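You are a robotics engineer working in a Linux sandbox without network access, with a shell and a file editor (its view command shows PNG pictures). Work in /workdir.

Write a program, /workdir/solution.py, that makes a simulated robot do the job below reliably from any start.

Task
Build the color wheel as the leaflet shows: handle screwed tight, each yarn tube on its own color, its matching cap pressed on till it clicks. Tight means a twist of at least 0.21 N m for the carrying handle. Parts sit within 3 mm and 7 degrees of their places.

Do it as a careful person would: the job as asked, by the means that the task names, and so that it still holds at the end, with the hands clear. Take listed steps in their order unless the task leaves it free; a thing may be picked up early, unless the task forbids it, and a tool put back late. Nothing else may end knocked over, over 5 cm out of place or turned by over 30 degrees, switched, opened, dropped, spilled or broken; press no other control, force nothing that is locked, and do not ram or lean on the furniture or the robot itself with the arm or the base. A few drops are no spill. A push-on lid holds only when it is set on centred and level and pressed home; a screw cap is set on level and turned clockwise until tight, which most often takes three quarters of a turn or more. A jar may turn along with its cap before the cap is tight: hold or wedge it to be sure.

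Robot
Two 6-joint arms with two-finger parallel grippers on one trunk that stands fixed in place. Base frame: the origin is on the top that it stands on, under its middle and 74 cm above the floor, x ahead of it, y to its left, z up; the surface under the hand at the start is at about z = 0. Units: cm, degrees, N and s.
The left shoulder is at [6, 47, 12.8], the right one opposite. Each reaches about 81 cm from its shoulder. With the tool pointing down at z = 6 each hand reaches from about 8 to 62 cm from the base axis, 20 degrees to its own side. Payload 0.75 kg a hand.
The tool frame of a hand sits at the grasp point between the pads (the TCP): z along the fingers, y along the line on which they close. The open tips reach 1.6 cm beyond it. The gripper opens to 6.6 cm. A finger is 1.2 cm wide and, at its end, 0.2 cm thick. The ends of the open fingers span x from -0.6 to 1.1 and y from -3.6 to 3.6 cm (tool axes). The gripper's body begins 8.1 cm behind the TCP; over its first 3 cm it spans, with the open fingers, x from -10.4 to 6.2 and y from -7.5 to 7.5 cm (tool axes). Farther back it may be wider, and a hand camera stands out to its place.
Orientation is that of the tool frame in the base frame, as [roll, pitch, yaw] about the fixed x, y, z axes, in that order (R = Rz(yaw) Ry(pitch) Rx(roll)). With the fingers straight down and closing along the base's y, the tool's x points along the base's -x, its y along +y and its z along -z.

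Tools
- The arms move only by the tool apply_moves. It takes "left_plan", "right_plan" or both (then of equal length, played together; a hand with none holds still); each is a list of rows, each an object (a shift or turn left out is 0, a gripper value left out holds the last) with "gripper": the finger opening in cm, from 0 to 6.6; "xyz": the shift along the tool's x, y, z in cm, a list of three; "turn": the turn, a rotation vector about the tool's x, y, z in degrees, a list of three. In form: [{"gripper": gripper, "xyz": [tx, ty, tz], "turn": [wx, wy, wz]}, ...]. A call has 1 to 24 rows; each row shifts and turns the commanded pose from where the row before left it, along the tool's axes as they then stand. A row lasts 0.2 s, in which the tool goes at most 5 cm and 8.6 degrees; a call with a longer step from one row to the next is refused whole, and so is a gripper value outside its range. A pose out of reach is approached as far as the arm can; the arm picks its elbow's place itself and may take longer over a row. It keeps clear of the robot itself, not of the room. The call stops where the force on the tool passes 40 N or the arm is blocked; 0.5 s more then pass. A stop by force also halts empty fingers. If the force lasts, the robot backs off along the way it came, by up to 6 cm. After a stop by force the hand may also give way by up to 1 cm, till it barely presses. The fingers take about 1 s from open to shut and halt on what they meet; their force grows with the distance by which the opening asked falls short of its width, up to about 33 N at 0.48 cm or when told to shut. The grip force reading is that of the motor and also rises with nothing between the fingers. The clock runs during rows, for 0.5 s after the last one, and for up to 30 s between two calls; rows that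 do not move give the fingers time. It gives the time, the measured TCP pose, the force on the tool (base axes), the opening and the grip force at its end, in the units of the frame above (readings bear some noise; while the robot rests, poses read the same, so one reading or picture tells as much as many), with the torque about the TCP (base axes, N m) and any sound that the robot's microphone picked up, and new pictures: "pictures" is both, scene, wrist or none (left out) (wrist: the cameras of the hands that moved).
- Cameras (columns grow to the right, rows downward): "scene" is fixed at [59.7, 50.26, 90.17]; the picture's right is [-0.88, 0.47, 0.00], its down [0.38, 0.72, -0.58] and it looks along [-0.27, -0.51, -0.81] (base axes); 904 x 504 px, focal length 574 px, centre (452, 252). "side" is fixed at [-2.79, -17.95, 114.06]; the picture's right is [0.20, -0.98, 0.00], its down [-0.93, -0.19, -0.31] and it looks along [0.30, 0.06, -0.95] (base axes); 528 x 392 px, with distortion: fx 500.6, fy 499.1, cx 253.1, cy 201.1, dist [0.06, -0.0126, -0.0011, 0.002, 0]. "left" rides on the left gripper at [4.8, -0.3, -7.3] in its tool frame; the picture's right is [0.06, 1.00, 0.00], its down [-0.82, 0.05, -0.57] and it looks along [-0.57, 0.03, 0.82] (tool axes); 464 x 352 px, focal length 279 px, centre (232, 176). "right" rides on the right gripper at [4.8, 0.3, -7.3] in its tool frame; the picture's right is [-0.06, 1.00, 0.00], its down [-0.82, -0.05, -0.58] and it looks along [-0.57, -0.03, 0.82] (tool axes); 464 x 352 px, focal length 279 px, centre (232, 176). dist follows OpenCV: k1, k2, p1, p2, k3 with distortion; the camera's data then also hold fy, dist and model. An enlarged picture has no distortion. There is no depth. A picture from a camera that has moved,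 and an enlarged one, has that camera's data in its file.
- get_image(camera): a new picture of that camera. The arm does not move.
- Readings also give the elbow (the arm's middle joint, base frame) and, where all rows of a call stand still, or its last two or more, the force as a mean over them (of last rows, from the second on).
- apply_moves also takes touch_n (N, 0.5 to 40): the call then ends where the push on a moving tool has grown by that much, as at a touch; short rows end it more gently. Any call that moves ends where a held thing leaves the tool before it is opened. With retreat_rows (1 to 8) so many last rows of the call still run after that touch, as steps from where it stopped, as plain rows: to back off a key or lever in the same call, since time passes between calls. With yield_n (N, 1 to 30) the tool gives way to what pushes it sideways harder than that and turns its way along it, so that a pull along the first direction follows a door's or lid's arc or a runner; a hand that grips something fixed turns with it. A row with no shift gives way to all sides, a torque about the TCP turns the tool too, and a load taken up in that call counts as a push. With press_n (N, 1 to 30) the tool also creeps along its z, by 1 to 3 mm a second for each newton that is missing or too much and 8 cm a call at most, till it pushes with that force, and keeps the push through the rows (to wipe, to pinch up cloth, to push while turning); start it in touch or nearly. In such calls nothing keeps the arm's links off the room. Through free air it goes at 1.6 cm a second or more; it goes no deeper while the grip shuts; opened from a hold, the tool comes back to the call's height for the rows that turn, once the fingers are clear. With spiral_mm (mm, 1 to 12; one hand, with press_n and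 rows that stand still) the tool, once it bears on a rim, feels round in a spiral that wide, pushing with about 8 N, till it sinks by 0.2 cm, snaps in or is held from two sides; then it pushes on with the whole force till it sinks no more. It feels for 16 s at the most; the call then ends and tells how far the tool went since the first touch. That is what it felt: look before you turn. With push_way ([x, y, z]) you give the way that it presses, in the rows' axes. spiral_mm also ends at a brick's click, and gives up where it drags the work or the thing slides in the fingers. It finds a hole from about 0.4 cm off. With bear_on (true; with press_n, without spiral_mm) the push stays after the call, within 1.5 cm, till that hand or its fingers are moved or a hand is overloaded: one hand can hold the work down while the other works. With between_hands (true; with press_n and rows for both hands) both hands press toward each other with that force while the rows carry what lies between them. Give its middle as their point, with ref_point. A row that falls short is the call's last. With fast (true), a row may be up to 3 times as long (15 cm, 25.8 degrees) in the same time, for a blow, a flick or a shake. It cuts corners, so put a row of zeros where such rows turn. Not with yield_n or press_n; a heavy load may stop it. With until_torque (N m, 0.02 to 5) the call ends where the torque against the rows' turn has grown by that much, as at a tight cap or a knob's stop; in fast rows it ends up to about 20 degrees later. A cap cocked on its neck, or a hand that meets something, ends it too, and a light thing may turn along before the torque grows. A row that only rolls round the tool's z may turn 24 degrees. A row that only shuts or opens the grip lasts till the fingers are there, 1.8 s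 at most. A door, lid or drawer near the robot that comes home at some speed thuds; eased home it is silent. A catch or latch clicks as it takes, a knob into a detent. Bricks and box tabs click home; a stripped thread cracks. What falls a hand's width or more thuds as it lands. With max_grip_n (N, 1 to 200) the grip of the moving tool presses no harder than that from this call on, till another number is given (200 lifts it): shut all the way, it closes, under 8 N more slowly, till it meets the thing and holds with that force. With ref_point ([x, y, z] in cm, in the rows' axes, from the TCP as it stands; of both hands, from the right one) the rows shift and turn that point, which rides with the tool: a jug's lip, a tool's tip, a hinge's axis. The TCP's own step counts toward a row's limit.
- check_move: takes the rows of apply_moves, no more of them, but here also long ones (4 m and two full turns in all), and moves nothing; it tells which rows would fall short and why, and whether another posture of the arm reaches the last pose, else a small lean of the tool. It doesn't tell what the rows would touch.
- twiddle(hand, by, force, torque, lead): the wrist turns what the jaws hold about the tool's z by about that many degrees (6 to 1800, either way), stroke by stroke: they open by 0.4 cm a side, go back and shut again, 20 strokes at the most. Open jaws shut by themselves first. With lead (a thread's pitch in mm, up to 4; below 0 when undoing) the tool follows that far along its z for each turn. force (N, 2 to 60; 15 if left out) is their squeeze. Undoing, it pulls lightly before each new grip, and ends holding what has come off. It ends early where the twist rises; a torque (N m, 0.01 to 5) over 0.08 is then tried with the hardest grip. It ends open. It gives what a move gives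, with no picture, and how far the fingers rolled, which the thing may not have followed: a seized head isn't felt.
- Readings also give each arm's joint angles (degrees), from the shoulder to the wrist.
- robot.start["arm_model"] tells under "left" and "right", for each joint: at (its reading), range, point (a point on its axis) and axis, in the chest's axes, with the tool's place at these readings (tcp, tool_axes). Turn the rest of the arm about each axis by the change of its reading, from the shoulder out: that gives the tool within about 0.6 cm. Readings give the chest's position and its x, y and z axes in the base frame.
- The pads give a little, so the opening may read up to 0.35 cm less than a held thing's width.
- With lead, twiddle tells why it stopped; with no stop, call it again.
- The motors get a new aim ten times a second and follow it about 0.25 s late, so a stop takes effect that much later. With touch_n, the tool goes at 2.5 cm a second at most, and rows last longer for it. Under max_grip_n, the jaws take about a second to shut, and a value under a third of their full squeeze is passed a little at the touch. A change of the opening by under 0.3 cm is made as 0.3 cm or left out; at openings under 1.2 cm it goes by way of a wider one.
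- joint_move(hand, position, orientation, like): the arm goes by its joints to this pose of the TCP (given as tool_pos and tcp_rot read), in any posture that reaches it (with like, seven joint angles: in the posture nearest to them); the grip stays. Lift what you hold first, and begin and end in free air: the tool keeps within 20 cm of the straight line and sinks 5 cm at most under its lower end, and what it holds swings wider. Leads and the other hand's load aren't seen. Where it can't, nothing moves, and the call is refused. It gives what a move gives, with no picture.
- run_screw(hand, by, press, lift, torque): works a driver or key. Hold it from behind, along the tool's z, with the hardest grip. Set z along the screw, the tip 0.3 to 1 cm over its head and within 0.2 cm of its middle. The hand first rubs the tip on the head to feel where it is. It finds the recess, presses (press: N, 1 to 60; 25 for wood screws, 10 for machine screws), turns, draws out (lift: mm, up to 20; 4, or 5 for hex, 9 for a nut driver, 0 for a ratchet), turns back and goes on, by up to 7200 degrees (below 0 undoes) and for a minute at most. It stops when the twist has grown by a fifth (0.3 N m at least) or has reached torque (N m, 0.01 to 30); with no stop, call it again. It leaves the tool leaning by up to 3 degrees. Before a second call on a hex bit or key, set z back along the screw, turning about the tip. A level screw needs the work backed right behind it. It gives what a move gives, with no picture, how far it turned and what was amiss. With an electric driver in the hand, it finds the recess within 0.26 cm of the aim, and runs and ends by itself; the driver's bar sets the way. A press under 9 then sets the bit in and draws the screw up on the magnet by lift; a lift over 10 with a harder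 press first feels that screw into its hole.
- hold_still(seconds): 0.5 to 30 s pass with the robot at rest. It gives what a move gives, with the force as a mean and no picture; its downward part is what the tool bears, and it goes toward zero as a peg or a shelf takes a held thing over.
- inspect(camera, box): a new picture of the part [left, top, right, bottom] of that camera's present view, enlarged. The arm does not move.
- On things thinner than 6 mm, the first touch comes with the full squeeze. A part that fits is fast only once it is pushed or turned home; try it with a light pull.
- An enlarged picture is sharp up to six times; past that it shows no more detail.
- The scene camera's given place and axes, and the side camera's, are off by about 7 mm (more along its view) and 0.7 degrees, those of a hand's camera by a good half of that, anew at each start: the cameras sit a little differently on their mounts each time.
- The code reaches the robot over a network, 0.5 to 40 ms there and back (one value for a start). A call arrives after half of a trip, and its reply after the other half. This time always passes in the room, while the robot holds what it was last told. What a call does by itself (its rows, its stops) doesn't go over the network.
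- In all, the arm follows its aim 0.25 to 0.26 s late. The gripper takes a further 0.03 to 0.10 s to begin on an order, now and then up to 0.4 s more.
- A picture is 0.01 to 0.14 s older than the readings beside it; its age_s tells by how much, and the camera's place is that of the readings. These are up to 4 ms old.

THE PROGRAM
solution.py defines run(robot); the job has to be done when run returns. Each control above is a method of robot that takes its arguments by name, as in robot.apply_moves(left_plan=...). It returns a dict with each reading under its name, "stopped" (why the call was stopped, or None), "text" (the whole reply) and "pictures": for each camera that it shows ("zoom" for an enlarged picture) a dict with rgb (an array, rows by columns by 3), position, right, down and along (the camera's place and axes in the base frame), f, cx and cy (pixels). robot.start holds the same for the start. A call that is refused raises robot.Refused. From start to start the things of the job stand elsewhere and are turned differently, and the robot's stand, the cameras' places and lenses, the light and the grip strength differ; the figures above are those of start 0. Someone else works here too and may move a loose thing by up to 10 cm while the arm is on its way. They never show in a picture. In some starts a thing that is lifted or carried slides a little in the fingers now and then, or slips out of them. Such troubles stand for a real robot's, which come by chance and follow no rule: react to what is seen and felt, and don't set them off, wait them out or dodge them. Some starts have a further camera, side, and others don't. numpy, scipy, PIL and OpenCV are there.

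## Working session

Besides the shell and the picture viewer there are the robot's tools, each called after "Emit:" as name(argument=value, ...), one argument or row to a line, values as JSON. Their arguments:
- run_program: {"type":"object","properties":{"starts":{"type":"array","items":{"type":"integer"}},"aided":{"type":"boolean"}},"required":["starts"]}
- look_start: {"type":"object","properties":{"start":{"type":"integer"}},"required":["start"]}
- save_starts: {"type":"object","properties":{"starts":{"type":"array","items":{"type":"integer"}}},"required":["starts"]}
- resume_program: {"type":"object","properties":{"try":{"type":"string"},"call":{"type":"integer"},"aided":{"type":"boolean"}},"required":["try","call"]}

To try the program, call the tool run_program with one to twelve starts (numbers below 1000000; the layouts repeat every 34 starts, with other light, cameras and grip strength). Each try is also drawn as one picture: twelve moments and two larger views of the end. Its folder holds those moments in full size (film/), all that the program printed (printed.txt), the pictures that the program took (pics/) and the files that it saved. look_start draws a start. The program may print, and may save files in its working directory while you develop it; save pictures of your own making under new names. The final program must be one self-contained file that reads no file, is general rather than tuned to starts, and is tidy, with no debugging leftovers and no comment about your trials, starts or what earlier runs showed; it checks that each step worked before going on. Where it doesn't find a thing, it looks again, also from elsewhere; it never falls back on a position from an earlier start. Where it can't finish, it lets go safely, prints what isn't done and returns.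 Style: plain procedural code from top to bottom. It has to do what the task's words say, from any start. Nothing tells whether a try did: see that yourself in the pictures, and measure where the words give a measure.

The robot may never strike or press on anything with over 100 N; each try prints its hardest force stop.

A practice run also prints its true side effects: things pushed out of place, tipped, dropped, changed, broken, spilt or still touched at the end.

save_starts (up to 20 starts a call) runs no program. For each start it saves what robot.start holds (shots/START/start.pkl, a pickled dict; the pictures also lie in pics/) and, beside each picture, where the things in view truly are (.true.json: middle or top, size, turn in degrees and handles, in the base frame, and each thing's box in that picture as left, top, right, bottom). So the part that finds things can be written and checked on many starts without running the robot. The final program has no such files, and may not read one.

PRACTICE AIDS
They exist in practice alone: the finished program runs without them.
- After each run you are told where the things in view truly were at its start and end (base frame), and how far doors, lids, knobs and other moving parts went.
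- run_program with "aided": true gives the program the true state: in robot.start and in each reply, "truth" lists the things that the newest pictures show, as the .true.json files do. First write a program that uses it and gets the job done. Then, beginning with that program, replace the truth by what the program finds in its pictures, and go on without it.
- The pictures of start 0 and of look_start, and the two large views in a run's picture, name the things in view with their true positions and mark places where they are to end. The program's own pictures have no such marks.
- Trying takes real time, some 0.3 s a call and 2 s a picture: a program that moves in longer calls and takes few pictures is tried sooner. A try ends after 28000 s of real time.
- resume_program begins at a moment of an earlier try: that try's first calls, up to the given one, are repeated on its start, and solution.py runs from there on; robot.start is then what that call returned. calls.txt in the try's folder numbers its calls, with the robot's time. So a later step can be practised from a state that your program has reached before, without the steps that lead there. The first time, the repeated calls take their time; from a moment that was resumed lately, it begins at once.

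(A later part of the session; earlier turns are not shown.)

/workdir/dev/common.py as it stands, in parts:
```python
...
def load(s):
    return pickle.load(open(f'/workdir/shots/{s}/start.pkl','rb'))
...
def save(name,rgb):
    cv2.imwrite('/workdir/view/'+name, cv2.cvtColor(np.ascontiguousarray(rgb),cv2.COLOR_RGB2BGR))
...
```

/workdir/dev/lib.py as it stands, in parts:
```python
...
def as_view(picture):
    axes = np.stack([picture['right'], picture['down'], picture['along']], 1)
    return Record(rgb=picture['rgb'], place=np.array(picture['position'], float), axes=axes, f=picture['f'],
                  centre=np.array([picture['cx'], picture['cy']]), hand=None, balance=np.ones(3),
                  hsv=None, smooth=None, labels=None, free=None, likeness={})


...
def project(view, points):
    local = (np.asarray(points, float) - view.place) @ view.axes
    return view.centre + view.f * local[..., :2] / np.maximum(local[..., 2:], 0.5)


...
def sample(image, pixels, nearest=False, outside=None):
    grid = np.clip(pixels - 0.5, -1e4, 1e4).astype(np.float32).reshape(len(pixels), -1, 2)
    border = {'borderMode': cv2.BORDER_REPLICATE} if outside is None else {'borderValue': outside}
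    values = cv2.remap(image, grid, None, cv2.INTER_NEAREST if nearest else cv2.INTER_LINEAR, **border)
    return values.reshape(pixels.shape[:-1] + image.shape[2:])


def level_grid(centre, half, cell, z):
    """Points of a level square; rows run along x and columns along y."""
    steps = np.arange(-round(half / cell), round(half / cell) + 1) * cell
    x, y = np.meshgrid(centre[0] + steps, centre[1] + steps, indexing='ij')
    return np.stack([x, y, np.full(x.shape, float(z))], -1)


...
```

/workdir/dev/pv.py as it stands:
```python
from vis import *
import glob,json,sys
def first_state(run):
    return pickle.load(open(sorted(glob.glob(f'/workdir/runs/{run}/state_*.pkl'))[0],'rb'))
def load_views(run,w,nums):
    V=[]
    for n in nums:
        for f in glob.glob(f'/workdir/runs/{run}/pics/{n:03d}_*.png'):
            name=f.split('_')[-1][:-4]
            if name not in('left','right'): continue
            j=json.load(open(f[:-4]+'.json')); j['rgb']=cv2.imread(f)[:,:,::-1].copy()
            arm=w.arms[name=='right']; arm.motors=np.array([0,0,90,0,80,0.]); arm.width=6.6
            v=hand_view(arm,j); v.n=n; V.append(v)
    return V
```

```bash
cd /workdir/dev; cat > t72.py <<'EOF'
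from pv import *
import common as cm
ims=[]
for f in ['/workdir/runs/052_start1048/pics/000_scene','/workdir/start0/pics/000_scene']:
    j=json.load(open(f+'.json')); j['rgb']=cv2.imread(f+'.png')[:,:,::-1].copy(); v=as_view(j)
    g=level_grid((25,-5),75,0.2,0)[::-1,::-1]
    im=sample(v.rgb,project(v,g),outside=0).copy()
    for x in range(-10,71,10): cv2.line(im,(0,int((100-x)/0.2)),(30,int((100-x)/0.2)),(255,0,255)); cv2.putText(im,str(x),(32,int((100-x)/0.2)+4),0,0.4,(255,0,255))
    for y in range(-70,71,10): cv2.line(im,(int((70-y)/0.2),560),(int((70-y)/0.2),600),(255,0,255)); cv2.putText(im,str(y),(int((70-y)/0.2)-8,615),0,0.4,(255,0,255))
    ims.append(im[100:640])
cm.save('s1.png',np.hstack(ims))
EOF
python t72.py
```

```text
(no output)
```

View /workdir/view/s1.png

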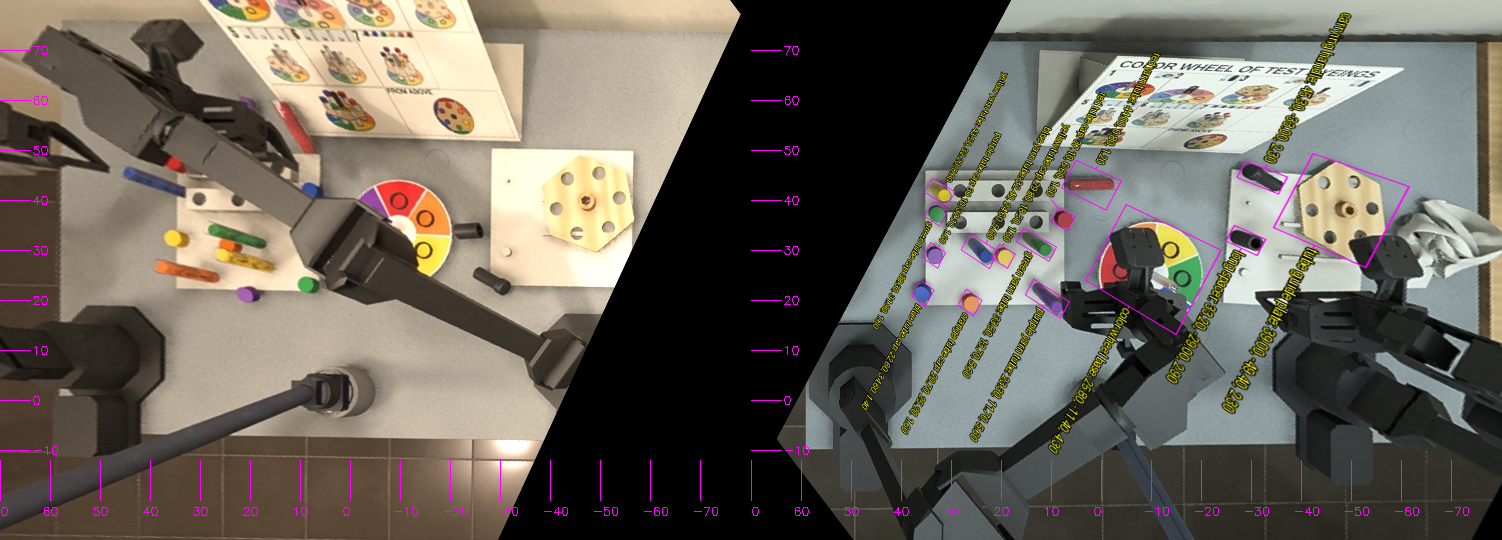

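```bash
cd /workdir/src; wc -l *; cat 55_room.py; cat 60_start.py
```

```text
   162 10_geom.py
   168 20_motion.py
   130 30_camera.py
   127 40_wheel.py
   207 50_parts.py
   198 55_room.py
   123 60_start.py
   287 65_find.py
   220 68_check.py
   194 70_grasp.py
   109 75_take.py
   163 80_gauge.py
   357 90_steps.py
  2445 total


# ---------------------------------------------------------------- keeping clear of things
#
# Fixtures are shaped like the parts, with boxes (two opposite corners) besides the cylinders.

BODY.update({
    'wheel': [(WHEEL_RADIUS, 0, WHEEL_TOP), (1.0, 0, STUD_TOP)],
    'pole': [(5.5, -2, 80)],
    'arm base': [(11.5, 0, 9), (7.0, 0, 17)],
    'board': [((-13.5, -13.9, 0), (13.5, 13.9, 0.8))],
    'racks': [((1.5, -10.1, 0), (11.8, 10.1, 2.8))],
    'pegs': [((-3.8, -11, 0), (3.8, 3, 1.6)), ((-8.3, 9.3, 0), (-6.7, 10.9, 2.4)), ((6.5, 9.6, 0), (7.5, 10.6, 2.4))],
    'leaflet': [((0, -21.1, -12), (14, 21.1, 30.2))],
    'unseen things': [((-10, -90, 0), (90, 90, 11.5))],
    'unseen leaflet': [((0, -60, -5), (20, 60, 45))],
})
FINGER_LEVELS = np.array([[1.6, -0.3, 0.8, 0.1, 0.25], [0, -1.0, 1.3, 0.15, 1.05],        # z, x range, y range
                          [-2.5, -1.8, 2.0, 0.4, 2.15], [-5, -2.85, 2.85, 0.7, 3.05], [-7, -2.85, 2.85, 0.7, 3.2]])
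HAND_BALLS = np.array([[x, y, -8.6, 2.1] for x in (-1.4, 1.4) for y in np.linspace(-6.3, 6.3, 7)]
                      + [[x, y, z, 2.2] for x in (-10.1, -7.6, -5.1) for y in (-1.9, 1.9) for z in (-9.6, -12.2)]
                      + [[4.6, y, z, 2.0] for y in (-0.8, 0.8) for z in (-8.2, -10.2)]
                      + [[0, 0, z, 5.2] for z in (-13, -16.5)])


def hand_balls(width):
    """Balls (x, y, z, radius) in the tool frame that cover the fingers and the hand's body."""
    levels = np.array([[np.interp(-z, -FINGER_LEVELS[:, 0], column) for column in FINGER_LEVELS.T]
                       for z in (1.6, 0.9, 0.1, -0.8, -1.8, -2.9, -4, -5, -6.2)])
    fingers = [[x, side * (width / 2 + y), z, 0.1] for z, x0, x1, y0, y1 in levels for side in (-1, 1)
               for x, y in ((x0, y0), (x1, y0), (x0, y1), ((x0 + x1) / 2, y1), (x1, y1))]
    return np.vstack([fingers, HAND_BALLS])


def held_balls(held):
    rims = [circle(radius, z, np.linspace(0, 360, 8 if radius < 3 else 30, endpoint=False))[0]
            for radius, low, high in BODY[held.part.kind] for z in np.linspace(low, high, 2 + int((high - low) / 2))]
    points = held.p + np.vstack(rims) @ held.axes.T
    return np.hstack([points, np.full((len(points), 1), 0.15)])


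def balls_at(arm, postures, balls):
    """Centres (a row for each posture) and radii of the hand's balls and the forearm's."""
    centres = []
    for q in postures:
        elbow, wrist, tcp, axes = skeleton(q)
        centres.append(np.vstack([tcp + balls[:, :3] @ axes.T, np.linspace(wrist, elbow, 7)]))
    return shoulder_of(arm) + np.array(centres), np.append(balls[:, 3], [4.8] * 7)


def carried_balls(arm, width=None):
    balls = hand_balls(arm.width if width is None else width)
    return np.vstack([balls, held_balls(arm.held)]) if arm.held else balls


def box_gaps(local, low, high):
    beyond = np.maximum(low - local, local - high)
    return np.linalg.norm(np.maximum(beyond, 0), axis=-1) + np.minimum(beyond.max(-1), 0)


def gaps_to(thing, points):
    local = (points - thing.p) @ thing.axes
    return np.min([cylinder_gaps(local, *shape) if len(shape) == 3 else box_gaps(local, *shape)
                   for shape in BODY[thing.kind]], 0)


def obstacles(world, without=()):
    held = [arm.held.part for arm in world.arms if arm.held]
    return [thing for thing in world.fixtures + world.parts
            if thing.p is not None and not any(thing is other for other in (*without, *held))]


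def clearance(world, arm, postures, balls, without=()):
    """The room that is left round the arm in each posture; fingertips may come close to what is flat."""
    centres, radii = balls_at(arm, postures, balls)
    flat_bonus = 0.5 * (radii < 0.12)
    gaps = centres[..., 2] + flat_bonus
    for thing in obstacles(world, without):
        near = ((centres - thing.p) ** 2).sum(-1) < (18 if thing.kind in VISIBLE else 200) ** 2
        if near.any():
            bonus = np.broadcast_to(flat_bonus, near.shape)[near] if thing.kind in ('board', 'pegs') else 0
            gaps[near] = np.minimum(gaps[near], gaps_to(thing, centres[near]) + bonus)
    return (gaps - radii).min(1)


def room_between_arms(arm, postures, others=None):
    """The least distance from the arm in these postures to the other arm, in its present or the given ones."""
    mine, my_radii = balls_at(arm, postures, carried_balls(arm)[::2])
    theirs, their_radii = balls_at(arm.other, others or [arm.other.q], carried_balls(arm.other)[::2])
    apart = cdist(mine.reshape(-1, 3), theirs.reshape(-1, 3))
    return (apart - np.tile(my_radii, len(mine))[:, None] - np.tile(their_radii, len(theirs))).min()


# ---------------------------------------------------------------- finding a way

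def joint_line(a, b):
    return list(np.linspace(a, b, 2 + int(np.abs(b - a).max() / 3)))


def ways_out(arm, q):
    """Paths that raise the hand from a posture by more and more."""
    p, axes = pose_at(arm, q)
    ways = [[q]]
    for rise in (3, 7, 12):
        path = straight_path(arm, p + rise * UP, axes, q)
        if path and comfortable(path[-1], 0):
            ways.append([q] + path)
    for way in (ways[0], ways[-1]):
        last = way[-1]
        raised = last + np.array([0, -14, 0, 0, 0, 0]), last + np.array([0, -26, 14, 0, 0, 0])
        folded = np.array([last[0], *PARKED[1:5], last[5]])
        ways += [way + joint_line(last, end)[1:] for end in (*raised, folded) if comfortable(end, 0)]
    return ways


def plan_path(world, arm, goal, balls, shun_other, widening):
    """The shortest of some raised paths to a posture, with more and more room away from its ends; or None."""
    ends = np.array([arm.p, pose_at(arm, goal)[0]])
    room_at_ends = np.minimum(clearance(world, arm, [arm.q, goal], balls), 3) - 0.3
    apart = min(2.5, room_between_arms(arm, [arm.q]) - 0.3)

    def clear(path):
        places = np.array([pose_at(arm, q)[0] for q in path])
        needed = np.minimum((room_at_ends + widening * cdist(places, ends)).min(1), 2.2)
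        return (np.all(clearance(world, arm, path, balls) > needed)
                and (not shun_other or room_between_arms(arm, path[::2]) > apart))

    def length(way):
        return sum(np.abs((b - a) * [1, 1, 0.6, 0.4, 0.4, 0.3]).max() for a, b in zip(way, way[1:]))

    outs, ins = ([(way, length(way)) for way in ways_out(arm, q) if clear(way)] for q in (arm.q, goal))
    pairs = [(out_length + in_length + length([out[-1], into[-1]]), out, into)
             for out, out_length in outs for into, in_length in ins]
    for _, out, into in sorted(pairs, key=lambda pair: pair[0]):
        middle = joint_line(out[-1], into[-1])
        if clear(middle):
            return out[1:] + middle[1:] + into[-2::-1]
    return None


def travel(world, arm, goal, width=None, make_way=True):
    """Take the arm to a posture; the other arm parks if it is in the way and may give way."""
    balls = carried_balls(arm, max(arm.width, width or 0))
    for widening, speed in ((0.2, 5 if arm.held else 7), (0.07, 3), (0.02, 2)):
        path = plan_path(world, arm, goal, balls, not make_way, widening)
        if path:
            if make_way and min(room_between_arms(arm, path[::2]) + 4, room_between_arms(arm, [goal])) < 9:
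                park(world, arm.other)
            follow(arm, path, speed, 2.3 * speed, grip=width, rest=1)
            return
    raise Trouble(f'no clear way for the {arm.name} arm')


def park(world, arm):
    if np.abs(arm.q - PARKED).max() > 3:
        travel(world, arm, PARKED, make_way=False)


def view_postures(arm, target, distances, tilts, step=20):
    """Postures in which the hand's camera has the target in the part of its picture above the fingers."""
    for azimuth in range(0, 360, step):
        for tilt in tilts:
            gaze = rot_z(azimuth) @ rot_y(180 + tilt)
            for roll in range(0, 360, 30):
                axes = gaze @ rot_z(roll) @ rot_y(23)
                for distance in distances:
                    place = target - distance * gaze[:, 2]
                    q = joints_for(arm, place - axes @ CAMERA_PLACE[arm.name], axes)
                    if comfortable(q):
                        yield q, place


def whim(world):
    """A chance cost that grows with every setback, so that the same choice is not made over and over."""
    return world.rng.uniform(0, max(0, world.setbacks - 1))


def best_view(world, arm, target, distances, tilts, cost, others=None):
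    """The cheapest view posture that has room; with others, also beside these postures of the other arm."""
    options = [(np.abs(q - arm.q).max() / 150 + 0.5 * strain(q) + cost(place) + whim(world), q)
               for q, place in view_postures(arm, target, distances, tilts)]
    balls = hand_balls(OPEN)
    for _, q in sorted(options, key=lambda option: option[0]):
        if clearance(world, arm, [q], balls)[0] > 2.2 and (not others or room_between_arms(arm, [q], others) > 4.5):
            return q
    return None


def closeup(arm, target, half):
    """An enlarged view that reaches half cm to either side of the target."""
    place, axes = hand_camera(arm.name, arm.error, arm.q)
    given = arm.first_picture
    local = (target - place) @ axes
    size = np.array(given['rgb'].shape[1::-1])
    reach = size / 2 * np.clip(given['f'] * half / local[2] / (size[1] / 2), 1 / 6, 1)
    middle = np.clip(size / 2 + given['f'] * local[:2] / local[2], reach, size - reach)
    reply = arm.robot.inspect(camera=arm.name, box=[*(middle - reach).tolist(), *(middle + reach).tolist()])
    return hand_view(arm, reply['pictures']['zoom'])


# ---------------------------------------------------------------- getting one's bearings

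def fixture(kind, p, axes=np.eye(3)):
    return new_part(kind, None, np.array(p, float), axes)


def new_world(robot):
    left, right = new_arm(robot, 'left'), new_arm(robot, 'right')
    left.other, right.other = right, left
    parts = [new_part(kind, None) for kind in ('spacer', 'plate', 'handle')]
    parts += [new_part(kind, color) for kind in ('tube', 'cap') for color in TUBE_ORDER]
    fixtures = [fixture('pole', (0, 0, 0), rot_y(-17)), fixture('unseen things', (0, 0, 0)),
                fixture('unseen leaflet', (48, 0, 0), rot_y(20))]
    fixtures += [fixture('arm base', at_height(shoulder, 0)) for shoulder in SHOULDER.values()]
    return Record(robot=robot, arms=[left, right], parts=parts, fixtures=fixtures, wheel=None,
                  spacer=parts[0], plate=parts[1], handle=parts[2], strays=[], wheel_lost=False,
                  setbacks=0, rng=np.random.default_rng(0))


def free_arms(world):
    return [arm for arm in world.arms if not arm.held]


def scene_view(world):
    return as_view(world.robot.get_image(camera='scene')['pictures']['scene'])


def rough_wheel(world):
    """The wheel's rough pose, from the first view that shows enough of it."""
    def views():
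        yield scene_view(world)
        yield from map(look, world.arms)
        for arm in world.arms:
            park(world, arm)
        yield scene_view(world)
        yield from survey(world, 4, np.array([28, 0, 0]))

    for view in views():
        wheel, share = spot_wheel(view, (28, 0), 25)
        if share > 0.35:
            return wheel
    raise Trouble('the wheel base is nowhere to be seen')


def calibrate(world):
    """Find the errors of both arms and their cameras from views of the wheel."""
    for arm in world.arms:
        arm.error = np.zeros(len(ERROR_SPREAD))
        update_pose(arm)
    wheel, sightings = rough_wheel(world), []
    for arm in world.arms:
        park(world, arm.other)

        def allowed(q):
            return clearance(world, arm, [q], hand_balls(OPEN))[0] > 3.5

        for q in telling_postures(arm, wheel, 8, allowed):
            travel(world, arm, q)
            view = look(arm)
            match = match_pattern(view, wheel)
            if match:
                sightings.append((view, match[0]))
                wheel = match[1]
    if min(sum(view.hand == arm.name for view, _ in sightings) for arm in world.arms) < 5:
        raise Trouble('too few views showed the wheel')
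    world.wheel, misses = solve_calibration(world.arms, sightings, wheel)
    if max(misses) > 1.5:
        raise Trouble('the views of the wheel do not agree')
    for arm in world.arms:
        arm.balance[:] = white_balance([view for view, _ in sightings if view.hand == arm.name])
    for view, _ in sightings:
        view.hsv = None
    return [view for view, _ in sightings]


def overview_postures(world, arm, count):
    """Random postures that look down on the table from high up."""
    side, found = np.sign(SHOULDER[arm.name][1]), []
    for _ in range(6 * count):
        lean = world.rng.normal(0, 14, 2)
        axes = turn_matrix([*lean, 0]) @ tool_down(world.rng.uniform(0, 360), -20)
        place = world.rng.uniform((12, -4, 34), (44, 56, 46)) * [1, side, 1]
        q = joints_for(arm, place - axes @ CAMERA_PLACE[arm.name], axes)
        if comfortable(q) and abs(q[5]) < 140:
            found.append(q)
    return [q for q, room in zip(found, clearance(world, arm, found, hand_balls(OPEN))) if room > 3][:count]


def coverage(view, cells):
    """How well a view shows each of these points."""
    sight = cells - view.place
    shown = (sample(open_area(view), project(view, cells), True, 0) > 0) & (sight @ view.axes[:, 2] > 5)
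    return shown * np.minimum(1, 44 / np.linalg.norm(sight, axis=1)) ** 2 * np.clip(-unit(sight)[:, 2] * 3 - 1.5, 0, 1)


def survey(world, count, around=None, earlier=()):
    """Take count views that, with the earlier ones, best cover the table or the part of it round a point."""
    cells = level_grid((33, 0), 60, 4, 3).reshape(-1, 3)
    cells = cells[(cells[:, 0] > 8) & (cells[:, 0] < 58)]
    need = np.where(cells[:, 1] > 0, 1.5, 1.0) if around is None else np.exp(-cdist(cells, [around])[:, 0] / 8)
    for view in earlier:
        need = need * 0.75 ** coverage(view, cells)
    options, chosen = [], []
    for arm in free_arms(world):
        sample_view = hand_view(arm, arm.first_picture)
        sample_view.width = OPEN
        open_area(sample_view)
        for q in overview_postures(world, arm, 200):
            sample_view.place, sample_view.axes = hand_camera(arm.name, arm.error, q)
            options.append((arm, q, coverage(sample_view, cells)))
    for _ in range(count):
        arm, q, shown = options.pop(int(np.argmax([need @ option[2] for option in options])))
        need = need * 0.45 ** shown
        chosen.append((arm, q))
    views = []
    for arm in world.arms[::-1]:
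        postures = [q for owner, q in chosen if owner is arm]
        while postures:
            travel(world, arm, postures.pop(int(np.argmin([norm(q - arm.q) for q in postures]))), OPEN)
            views.append(look(arm))
    return views
```

```bash
cd /workdir/src; cat 65_find.py; cat 68_check.py
```

```text
# ---------------------------------------------------------------- finding things

def outline(corners):
    """Points along a run of straight edges round a flat face, and the ways out of it."""
    corners = np.array(corners, float)
    points = np.concatenate([np.linspace(a, b, 12)[1:-1] for a, b in zip(corners, corners[1:])])
    normal = np.cross(corners[1] - corners[0], corners[2] - corners[1])
    return points, np.repeat(unit(np.cross(np.diff(corners, axis=0), normal)), 10, 0)


BOARD_OUTLINE = outline([[13.5 * x, 13.9 * y, 0.8] for x, y in ((1, 1), (-1, 1), (-1, -1), (1, -1), (1, 1))])
LEAFLET_OUTLINE = outline([[x, y, x * 1.73] for x, y in ((4, 21.1), (0.2, 21.1), (0.2, -21.1), (4, -21.1))])


def find_white_sheet(views, edges, low, high):
    """Place and axes of a white thing with this outline, standing between two corners; or None."""
    points, outward = edges
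    images = [np.where(cv2.erode(open_area(view), np.ones((7, 7))) > 0,
                       np.log(cv2.blur(view.rgb.min(2).astype(np.float32), (3, 3)) + 10), np.nan) for view in views]

    def contrast(places, yaw, offset):
        total, count = 0, 0
        for view, image in zip(views, images):
            inner, outer = (sample(image, project(view, places[:, None] + (points + d * outward) @ rot_z(yaw).T),
                                   outside=np.nan) for d in (-offset, offset))
            total = total + np.nansum(np.clip(inner - outer, -0.1, 0.25), 1)
            count = count + np.isfinite(inner - outer).sum(1)
        return total / (count + len(points))

    yaws = np.arange(-12, 13, 4.)
    for step in (1.6, 0.6, 0.2):
        xs, ys = np.meshgrid(*(np.arange(a, b + 0.01, step) for a, b in zip(low, high)))
        places = np.stack([xs.ravel(), ys.ravel(), 0 * xs.ravel()], 1)
        scores = np.array([contrast(places, yaw, max(0.8 * step, 0.3)) for yaw in yaws])
        i, j = np.unravel_index(scores.argmax(), scores.shape)
        place, yaw = places[j], yaws[i]
        low, high, yaws = place[:2] - 1.125 * step, place[:2] + 1.125 * step, yaw + np.arange(-3, 4) * step * 0.7
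    return (place, rot_z(yaw)) if scores.max() > 0.05 else None


def find_fixtures(world, views):
    """Replace the cautious guesses about the table with the boards and the leaflet as they stand."""
    world.fixtures = [thing for thing in world.fixtures if thing.kind != 'unseen things']
    world.fixtures.append(fixture('wheel', at_height(world.wheel, 0)))
    for kinds, low, high in ((('board', 'racks'), (24, 8), (44, 52)), (('board', 'pegs'), (24, -52), (44, -8))):
        pose = find_white_sheet(views, BOARD_OUTLINE, low, high)
        world.fixtures += [fixture(kind, *pose) for kind in kinds if pose]
    pose = find_white_sheet(views, LEAFLET_OUTLINE, (46, -16), (60, 16))
    if pose:
        world.fixtures = [thing for thing in world.fixtures if thing.kind != 'unseen leaflet']
        world.fixtures.append(fixture('leaflet', pose[0], pose[1] @ rot_y(30)))


def cover(image, view, points):
    """Blank the part of an image that shows the body round these points."""
    deepest = points[np.argmax(points @ view.axes[:, 2])]
    points = np.vstack(np.linspace(points, deepest, 16))
    ahead = points[(points - view.place) @ view.axes[:, 2] > 1]
    if len(ahead):
        cv2.fillConvexPoly(image, cv2.convexHull(np.round(project(view, ahead)).astype(np.int32)), 0)


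def body_points(part, grow=0.0):
    """For each of a part's cylinders, points round its two rims."""
    return [part.p + np.vstack([circle(radius + grow, z, np.arange(0, 360, 30))[0] for z in (low - grow, high + grow)])
            @ part.axes.T for radius, low, high in BODY[part.kind]]


def unexplained(world, view, part, grow=0.15):
    """The pixels that show neither the camera's own fingers nor a known thing of the part's color."""
    free = cv2.erode(open_area(view), np.ones((5, 5)))
    for other in neighbours(world, part):
        alike = other.color == part.color and 'plate' not in (part.kind, other.kind)
        brass = other.kind == 'handle' and part.color in ('orange', 'yellow')
        for points in body_points(other, grow) if alike or brass else ():
            cover(free, view, points)
    for k, color in enumerate(COLORS):
        if color == part.color:
            arc = circle(WHEEL_RADIUS, 0, np.linspace(-33, 33, 7) - 60 * k)[0]
            cover(free, view, on_wheel(world.wheel, np.vstack([arc, 0.28 * arc])))
    return free


def material(view, part):
    """The pixels that plainly show the part's material; glare washes a yellow out."""
    hue, saturation, value = np.moveaxis(hsv_of(view), -1, 0)
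    if part.color in ('red', 'orange', 'yellow'):
        washed_out = (part.color == 'yellow') & (value > 0.94) & (np.abs(hue - 61) < 8) & (saturation > 0.19)
        return (likeness(view, part) > 0.4) & (saturation > 0.43) | washed_out
    if part.color:
        return likeness(view, part) > 0.22
    return (likeness(view, part) > 0.42) & (saturation < (0.52 if part.kind == 'plate' else 0.25))


def layers_for(world, views, part):
    """For each view the pixels of the part's material, and those that tell whether the part is there."""
    layers = []
    for view in views:
        image, telling = material(view, part).astype(np.uint8), unexplained(world, view, part)
        if world.plate.done:
            beside_plate = np.ones_like(image)
            cover(beside_plate, view, body_points(world.plate)[0])
            telling &= beside_plate | image
        layers.append((view, image.astype(np.float32), telling))
    return layers


PLATE_LEVEL = 5.3
SHAPES = {'tube': (1.08, 4.15), 'cap': (1.55, 0.78), 'spacer': (1.5, 2.1), 'handle': (1.38, 3.3), 'plate': (8.7, 0.3)}
INSIDE = np.array([[a, b, 0, 0] for a in np.linspace(-0.9, 0.9, 10) for b in np.linspace(-0.8, 0.8, 5)])
STENCIL = np.vstack([INSIDE, [[a, b, 0, b] for a in np.linspace(-0.9, 0.9, 6) for b in (-1, 1)],
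                     [[a, b, a, 0] for a in (-1, 1) for b in (-0.7, 0, 0.7)]])


def silhouette_match(kind, layers, centres, ups):
    """How well cylinders in these poses fill the part's color and end where it ends, up to 1."""
    radius, half = SHAPES[kind]
    inner = len(INSIDE)
    gained, seen = np.zeros(len(centres)), np.zeros(len(centres))
    for view, image, free in layers:
        sight = unit(centres - view.place)
        across = unit(np.cross(ups, sight) + 1e-6)
        cos = np.minimum(np.abs((ups * sight).sum(1)), 1)[:, None]
        reach = half * np.sqrt(1 - cos ** 2) + radius * cos * np.sqrt(1 - STENCIL[:, 1] ** 2)
        length, width = STENCIL[:, 0] * reach + 0.7 * STENCIL[:, 2], STENCIL[:, 1] * radius + 0.7 * STENCIL[:, 3]
        offsets = length[..., None] * np.cross(sight, across)[:, None] + width[:, None] * across[:, None]
        pixels = project(view, centres[:, None] + offsets)
        weight = np.minimum(1, 35 / np.linalg.norm(centres - view.place, axis=1)) ** 2 * (sight @ view.axes[:, 2] > 0.3)
        valid = sample(free, pixels, True, 0) * weight[:, None]
        values = sample(image, pixels) * valid
        gained += values[:, :inner].mean(1) - 1.3 * values[:, inner:].mean(1)
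        seen += valid[:, :inner].mean(1)
    return gained / (seen + 0.4)


def over_plate(world, points):
    return world.plate.done & (points[..., 2] > PLATE_LEVEL) & (np.hypot(*(points - world.wheel).T[:2]) < 9)


def unlikeliness(world, kind, centres, ups):
    """A penalty for cylinders in these poses that lean, float above whatever is under them or sink into it."""
    radius, half = SHAPES[kind]
    rise = np.abs(ups[:, 2])
    lowest = centres[:, 2] - half * rise - radius * np.sqrt(np.maximum(1 - rise ** 2, 0))
    lowest -= PLATE_LEVEL * over_plate(world, centres)
    inside = [-gaps_to(thing, centres) for thing in world.fixtures if thing.kind in ('leaflet', 'arm base', 'pole')]
    leaning = rise < 0.9 if kind == 'cap' else (rise > 0.35) & (rise < 0.98)
    return (0.1 * leaning + 0.2 * np.clip(lowest - 1.3, 0, 1.5) + 0.4 * np.maximum(-0.3 - lowest, 0)
            + 0.6 * np.clip(np.max(inside, 0) + 0.6, 0, 2))


def pose_scores(world, kind, layers, centres, ups):
    return silhouette_match(kind, layers, centres, ups) - unlikeliness(world, kind, centres, ups)


def blob_poses(world, kind, layers):
    """Resting poses that would put a part on some patch of its color."""
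    radius, half = SHAPES[kind]
    lying = [(0.5 + radius, direction(a)) for a in range(0, 180, 20)]
    rests = [(1.8, UP)] if kind == 'plate' else [(0.6 + half, UP)] + lying
    rests += [(4.2, unit(direction(a) + UP)) for a in range(0, 360, 30)] if kind == 'tube' else []
    centres, ups = [], []
    for view, image, free in layers:
        _, _, stats, middles = cv2.connectedComponentsWithStats((image * free).astype(np.uint8))
        for area, middle in zip(stats[1:, cv2.CC_STAT_AREA], middles[1:] + 0.5):
            spot = on_level(view, middle, 2)
            size = area * (norm(spot - view.place) / view.f) ** 2 / (4 * radius * max(radius, half))
            if 0.15 < size < 3.5 and 2 < spot[0] < 68 and -68 < spot[1] < 63 - radius:
                for ground in (0, PLATE_LEVEL)[:1 + over_plate(world, on_level(view, middle, 7))]:
                    centres += [on_level(view, middle, ground + z) for z, _ in rests]
                    ups += [up for _, up in rests]
    return np.array(centres), np.array(ups)


def best_silhouette(world, part, layers, false_leads):
    """The pose in which the part best explains the views, and its score."""
    centres, ups = blob_poses(world, part.kind, layers)
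    if len(centres) == 0:
        return None, 0
    for spread in (1.2, 0.8, 0.5, 0.25, 0):
        scores = pose_scores(world, part.kind, layers, centres, ups)
        scores -= sum(0.12 * (cdist(centres, [lead])[:, 0] < 3) for lead in false_leads)
        order = np.argsort(-scores)
        coarse = np.round(np.hstack([centres / 3, np.abs(ups[:, 2:])]))
        _, distinct = np.unique(coarse[order], axis=0, return_index=True)
        best = np.repeat(order[np.sort(distinct)[:12]], 24)
        noise = world.rng.normal(0, spread, (2, len(best), 3)) * (np.arange(len(best)) % 24 > 0)[:, None]
        centres = centres[best] + noise[0] * ([1.5, 1.5, 0.1] if part.kind == 'plate' else [0.6, 0.6, 0.3])
        ups = unit(ups[best] + 0.12 * noise[1] * (ups[best, 2:] < 1))
    return new_part(part.kind, part.color, centres[0], axes_along(ups[0] * np.sign(ups[0][2] + 1e-6))), scores.max()


def clearest(views, part, count):
    ring = part.p + SHAPES[part.kind][0] * circle(1, 0, np.arange(0, 360, 45))[0]
    worth = [sample(open_area(view), project(view, ring), True, 0).mean() / norm(view.place - part.p)
             * (unit(part.p - view.place) @ view.axes[:, 2] > 0.3) for view in views]
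    return [views[k] for k in np.argsort(worth)[::-1][:count] if worth[k] > 0]


def plate_heading(plate, views):
    """The turn about the plate's axis that puts its holes where the wood is missing."""
    def wood(angle):
        holes = plate.p + circle(RING_CIRCLE, PLATE_FACE, angle + np.arange(0, 360, 60))[0] @ plate.axes.T
        return sum((sample(likeness(view, plate), project(view, holes)) - 1)
                   @ sample(open_area(view), project(view, holes), True, 0) for view in views)
    return min(range(0, 60, 4), key=wood)


def neighbours(world, part):
    return [other for other in world.parts if other is not part and other.p is not None]


def flipped(part):
    return Record(**{**vars(part), 'axes': part.axes * [1, -1, -1]})


def near_pose(part, shift, tilt):
    """The belief that a part is within about shift cm and tilt degrees of its present pose."""
    p0, up0 = part.p.copy(), part.axes[:, 2].copy()
    return lambda p, axes: np.concatenate([(p - p0) / shift, (axes[:, 2] - up0) / math.radians(tilt)])


def resting_axes(world, cap):
    """How a cap with its top up rests where it is: flat, or tipped outward over the rim of a board."""
    for board in (thing for thing in world.fixtures if thing.kind == 'board'):
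        local = ((cap.p - board.p) @ board.axes)[:2]
        beyond = np.maximum(np.abs(local) - [12, 12.4], 0)
        if 1.75 < norm(beyond) < 3.5:
            outward = board.axes[:, :2] @ (unit(beyond) * np.sign(local))
            return axes_along(UP + outward * np.interp(norm(beyond), (2, 3), (0.55, 0.32)))
    return np.eye(3)


def confirmed(world, guess, views):
    """The guessed part, fitted to the clearest views; None if they do not bear it out."""
    clear, others = clearest(views, guess, 5), neighbours(world, guess)
    if guess.kind == 'plate':
        guess.axes = guess.axes @ rot_z(plate_heading(guess, clear))
    trials = [Record(**vars(guess))] + [flipped(guess)] * (guess.kind == 'handle')
    shares = [fit_pose(trial, clear, others, (0.8, 0.4, 0.2), near_pose(trial, 1, 12)) for trial in trials]
    best = trials[np.argmax(shares)]
    if max(shares) < 0.2 or presence(best, clear, others) < 0.25:
        return None
    if best.kind == 'cap' and best.axes[2, 2] > 0.6:
        best.axes = resting_axes(world, best)
    elif best.kind != 'plate' and abs(best.axes[2, 2]) > 0.93:
        best.axes = np.diag([1, *np.sign(best.axes[[2, 2], 2])])
    return best


def locate(world, part, views):
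    """Give a part the pose that the views bear out best, if they bear out any."""
    layers, false_leads = layers_for(world, views, part), list(part.false_leads)
    for _ in range(3):
        guess, score = best_silhouette(world, part, layers, false_leads)
        if score < 0.3:
            return
        found = confirmed(world, guess, views)
        if found:
            part.p, part.axes = found.p, found.axes
            return
        false_leads.append(guess.p)


def credibility(world, part, views):
    """How well a part's pose agrees with the views, by its silhouette and by its edges."""
    silhouette = pose_scores(world, part.kind, layers_for(world, views, part), part.p[None], part.axes.T[2:])[0]
    return silhouette + presence(part, clearest(views, part, 5), neighbours(world, part))


def detect(world, parts, views):
    """Look for parts all over the views; those that may pass for each other are tried in either order."""
    for part in parts:
        part.p, part.oriented = None, False
    for color in (None, *COLORS):
        alike, outcomes = [part for part in parts if part.color == color], []
        for order in (alike, alike[::-1])[:len(alike)]:
            for part in order:
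                part.p = None
            for part in order:
                locate(world, part, views)
            score = sum(credibility(world, part, views) for part in alike if part.p is not None)
            outcomes.append((score, [(part, part.p, part.axes) for part in alike]))
        for part, p, axes in max(outcomes, key=lambda outcome: outcome[0])[1] if alike else ():
            part.p, part.axes = p, axes


# ---------------------------------------------------------------- keeping track of things

def lose(part, last):
    part.p, part.last, part.done, part.fastened, part.shunned = None, at_height(last, 0), False, False, []


def loose_parts(world):
    return [part for part in obstacles(world) if part.kind in VISIBLE and not part.done]


def search(world):
    """Look for the lost parts, first round where they were last and then all over the table."""
    views = []
    for count, within in ((4, 10), (8, math.inf), (8, math.inf)):
        lost = [part for part in world.parts if part.p is None]
        if not lost:
            return
        for part in loose_parts(world):     # it may have been taken for the lost one of its color
            if any(part.color == other.color and norm(part.p - other.last) < within for other in lost):
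                lose(part, part.p)
        views += survey(world, count, lost[0].last if within < math.inf else None, views)
        detect(world, [part for part in world.parts if part.p is None], views)
    for part in world.parts:
        part.false_leads = []


def refind_wheel(world):
    """Find the wheel base anew, and move along what has been put on it."""
    views = survey(world, 4, at_height(world.wheel, 0))
    wheel, share = max((spot_wheel(view, world.wheel, 12) for view in views), key=lambda found: found[1])
    for reach in (8, 4, 2):
        sightings = [(view, sector_edges(view, wheel, reach)) for view in views]
        if share < 0.15 or sum(len(edges[0]) for _, edges in sightings) < 60:
            raise Trouble('the wheel base is not to be found')
        wheel = least_squares(lambda x: np.concatenate([edge_misses(view, x, edges) for view, edges in sightings]),
                              wheel, loss='cauchy', f_scale=reach / 4).x
    if norm((wheel - world.wheel)[:2]) > 0.4 or abs(wrap(wheel[2] - world.wheel[2])) > 2:
        turn = rot_z(wheel[2] - world.wheel[2])
        for thing in obstacles(world):
            if thing.done or thing.kind == 'wheel':
                thing.p = at_height(wheel, 0) + turn @ (thing.p - at_height(world.wheel, 0))
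                thing.axes = turn @ thing.axes
        world.wheel = wheel
        for part in loose_parts(world):     # it may have been pushed along, or a sector taken for it
            if distance_from_post(world, part) < WHEEL_RADIUS + 1:
                lose(part, part.p)
    world.wheel_lost = False


def upright(part):
    return part.axes[2, 2] > math.cos(math.radians(7))


def likely_axes(world, part, fresh):
    """Axes to start a part's fit from, the likeliest first, each with the tilt that it may be off by."""
    if part.kind == 'cap' and fresh and not (part.oriented and part.axes[2, 2] < 0.6):
        rest = resting_axes(world, part)
        tipped = [rot_z(angle) @ rot_y(25) for angle in range(0, 360, 90)]
        tipped += [part.axes] if part.axes[2, 2] < 0.8 else []
        return [(rest, 0.2 if rest[2, 2] == 1 else 3), (np.eye(3), 0.2)] + [(axes, 8) for axes in tipped]
    return [(np.eye(3), 0.2) if part.kind != 'plate' and upright(part) else (part.axes, 3)]


def refit(world, part, views, shift=0.8):
    """Bring a loose part's pose up to date from close views; it is lost if they do not show it there."""
    others, trials, shares = neighbours(world, part), [], []
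    reaches = [reach for reach in (1.4, 0.8, 0.4, 0.2, 0.1, 0.06) if reach < 2 * shift]
    for axes, tilt in likely_axes(world, part, shift > 0.5):
        trials.append(new_part(part.kind, part.color, part.p, axes))
        belief = near_pose(trials[-1], [shift, shift, 0.35 if part.kind == 'cap' else 0.25], tilt)
        shares.append(fit_pose(trials[-1], views, others, reaches, belief))
    best = trials[0 if shares[0] > max(shares) - 0.25 else np.argmax(shares)]
    if presence(best, views, others) < (0.55 if shift > 0.5 else 0.35) or norm(best.p - part.p) > 3 * shift:
        part.false_leads.append(part.p)
        lose(part, part.p)
        raise Trouble(f'the {part.name} is not where it was')
    part.p, part.axes = best.p, best.axes


def swung_fit(arm, views, others, reaches, belief, least):
    """The held part fitted to views, also as if it had swung about the pads; None if too little of it agrees."""
    part = arm.held.part
    pads, best = arm.p + arm.axes[:, 2], None
    for swing in (0, -12, 12, -24, 24, -36, 36):
        turn = turn_matrix(swing * arm.axes[:, 1])
        trial = new_part(part.kind, part.color, pads + turn @ (part.p - pads), turn @ part.axes)
        near = near_pose(trial, 0.4, 2 if part.kind == 'cap' else 4)
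        share = fit_pose(trial, views, others, reaches, lambda p, axes: [*belief(p, axes), *near(p, axes)])
        share -= 0.2 * (swing != 0)
        if share > least:
            best, least = trial, share + 0.05
        if share > 0.62:
            break
    return best


def correct_hold(arm, pose):
    """Take a measured pose for that of the held part; one that has swung far calls for a new plan."""
    part = arm.held.part
    swung = angle_between(pose.axes[:, 2], part.axes[:, 2]) > 9
    arm.held = hold_between(arm.p, arm.axes, part, pose)
    update_pose(arm)
    if swung:
        raise Trouble(f'the {part.name} has turned in the fingers')


def refit_in_hand(arm):
    """Measure with the hand's own camera how its part sits between the fingers."""
    view, across = look(arm), arm.axes[:, 1]

    def belief(p, axes):
        return (p - arm.p) @ across / 0.1, axes[:, 2] @ across / 0.02

    pose = swung_fit(arm, [view], (), (0.8, 0.4, 0.2, 0.1, 0.06), belief, 0.45)
    if pose:
        correct_hold(arm, pose)
    return view


def hold_between(p, axes, part, pose):
    return Record(part=part, p=(pose.p - p) @ axes, axes=axes.T @ pose.axes, spoilt=False)


def watch_for_strays(world, view, around):
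    """Notice loose parts that have come near a point, by patches of their color that nothing accounts for."""
    for color in COLORS:
        probe = new_part('cap', color)
        free = unexplained(world, view, probe, 1.0)
        if world.plate.p is not None:
            cover(free, view, np.vstack(body_points(world.plate, 1.0)))
        _, _, stats, middles = cv2.connectedComponentsWithStats(material(view, probe) * free)
        for area, middle in zip(stats[1:, cv2.CC_STAT_AREA], middles[1:]):
            spot = on_level(view, middle, 2)
            if (area * (norm(spot - view.place) / view.f) ** 2 > 2 and norm((spot - around)[:2]) < 10
                    and all(gaps_to(thing, spot) > 1 for thing in world.fixtures if 'leaflet' in thing.kind)
                    and all(norm(spot - earlier) > 4 for earlier in world.strays)):
                world.strays.append(spot)
                for part in loose_parts(world):
                    if part.color == color:
                        lose(part, spot)
                raise Trouble(f'something {color} has come in the way')


def openness(view, tube, end):
    """How much one end of a tube looks like the open one, where the bare wall runs on far past the yarn."""
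    eye = (view.place - tube.p) @ tube.axes

    def changes(points):
        steps = np.diff(sample(smoothed(view), project(view, tube.p + points @ tube.axes.T)).mean(-2), axis=0)
        return steps - steps.mean(0)

    def past_yarn(lengths):
        return (end * (4.165 + lengths) - 0.185)[:, None] * UP

    half = math.degrees(math.acos(1.25 / math.hypot(eye[0], eye[1])))
    sides = circle(1, 0, heading(eye) + np.array([-half, half]))[0]
    across = np.arange(1.1, 1.42, 0.015)[:, None, None, None] * sides[:, None]
    near, far = (changes(across + past_yarn(np.linspace(*span, 12))) for span in ((-0.1, 0.2), (0.42, 0.68)))
    arc = circle(1.2, 0, heading(eye) + 180 * (eye[2] * end > 4.75) + np.arange(-60, 61, 5))[0]
    bottom = np.linalg.norm(changes(arc + past_yarn(np.arange(0.22, 0.52, 0.015))[:, None]), axis=-1).max()
    wall = np.clip((near * far).sum() / norm(near) ** 2, 0, 1) + min(norm(far) / norm(near), 1.2)
    return wall - 0.5 * math.log(bottom + 0.002)


def hollowness(view, cap, end):
    """How far the shading of one end of a cap is from that of a plain face."""
    local = np.vstack([circle(radius, 0.8 * end, np.arange(0, 360, 15))[0] for radius in np.arange(0.4, 1.35, 0.15)])
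    shade = np.log(sample(hsv_of(view)[..., 2], project(view, cap.p + local @ cap.axes.T)) + 0.03)
    return np.std(shade - local @ np.linalg.lstsq(local, shade, rcond=None)[0])


def girth(view, handle, end):
    """How wide one end of the handle shows."""
    eye = (view.place - handle.p) @ handle.axes
    half = math.degrees(math.acos(1.45 / max(1.5, math.hypot(eye[0], eye[1]))))
    radii, sides = np.arange(0.9, 2.0, 0.03), circle(1, 0, heading(eye) + np.array([-half, half]))[0]
    local = radii[:, None, None, None] * sides[:, None] + end * np.linspace(2.1, 2.8, 8)[:, None] * UP
    dark = sample(likeness(view, handle), project(view, handle.p + local @ handle.axes.T)).mean(-1)
    return radii[(dark[:-4] - dark[4:]).argmax(0) + 2].sum()


def right_way_round(world, part, view):
    """The evidence in a close view that the part's top is the end taken for it; below 0 it is the other."""
    if part.kind == 'tube':
        return openness(view, part, 1) - openness(view, part, -1)
    if part.kind == 'cap':
        facing = unit(view.place - part.p) @ part.axes[:, 2]
        plainness = np.clip(2.5 * math.log(0.065 / (hollowness(view, part, np.sign(facing)) + 1e-3)), -2, 2)
        return np.sign(facing) * plainness * np.interp(abs(facing), (0.3, 0.45, 0.85, 0.95), (0, 1, 1, 0.5))
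    trials = [Record(**vars(part)), flipped(part)]
    kept, turned = (fit_pose(trial, [view], neighbours(world, part), belief=near_pose(trial, 0.5, 8))
                    for trial in trials)
    return 6 * (kept - turned) + 2.5 * (girth(view, part, 1) - girth(view, part, -1))


def examine(world, part):
    """Tell the top of a part from its bottom, with as many close views as it takes."""
    arm = min(world.arms, key=lambda arm: norm(part.p - shoulder_of(arm)))
    evidence, places = 0.0, []

    def cost(place):
        facing = abs(unit(place - part.p) @ part.axes[:, 2])
        return (4 * abs(facing - 0.7 * (part.kind == 'cap')) + norm(place - part.p) / 20
                + sum(3 * math.exp(-norm(place - earlier) / 5) for earlier in places))

    while abs(evidence) < 1.8 and len(places) < 3:
        from_above = part.kind == 'cap' and not places      # only this tells well whether a cap is on its side
        q = best_view(world, arm, part.p, (15, 18, 23), (5, 12) if from_above else (5, 20, 40), cost)
        if q is None:
            raise Trouble(f'there is no good view of the {part.name}')
        travel(world, arm, q, OPEN)
        view = closeup(arm, part.p, 6)
        refit(world, part, [view], 0.5 if places else 0.8)
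        evidence += right_way_round(world, part, view)
        places.append(view.place)
    if evidence < 0:
        part.axes = flipped(part).axes
    part.oriented = True
```

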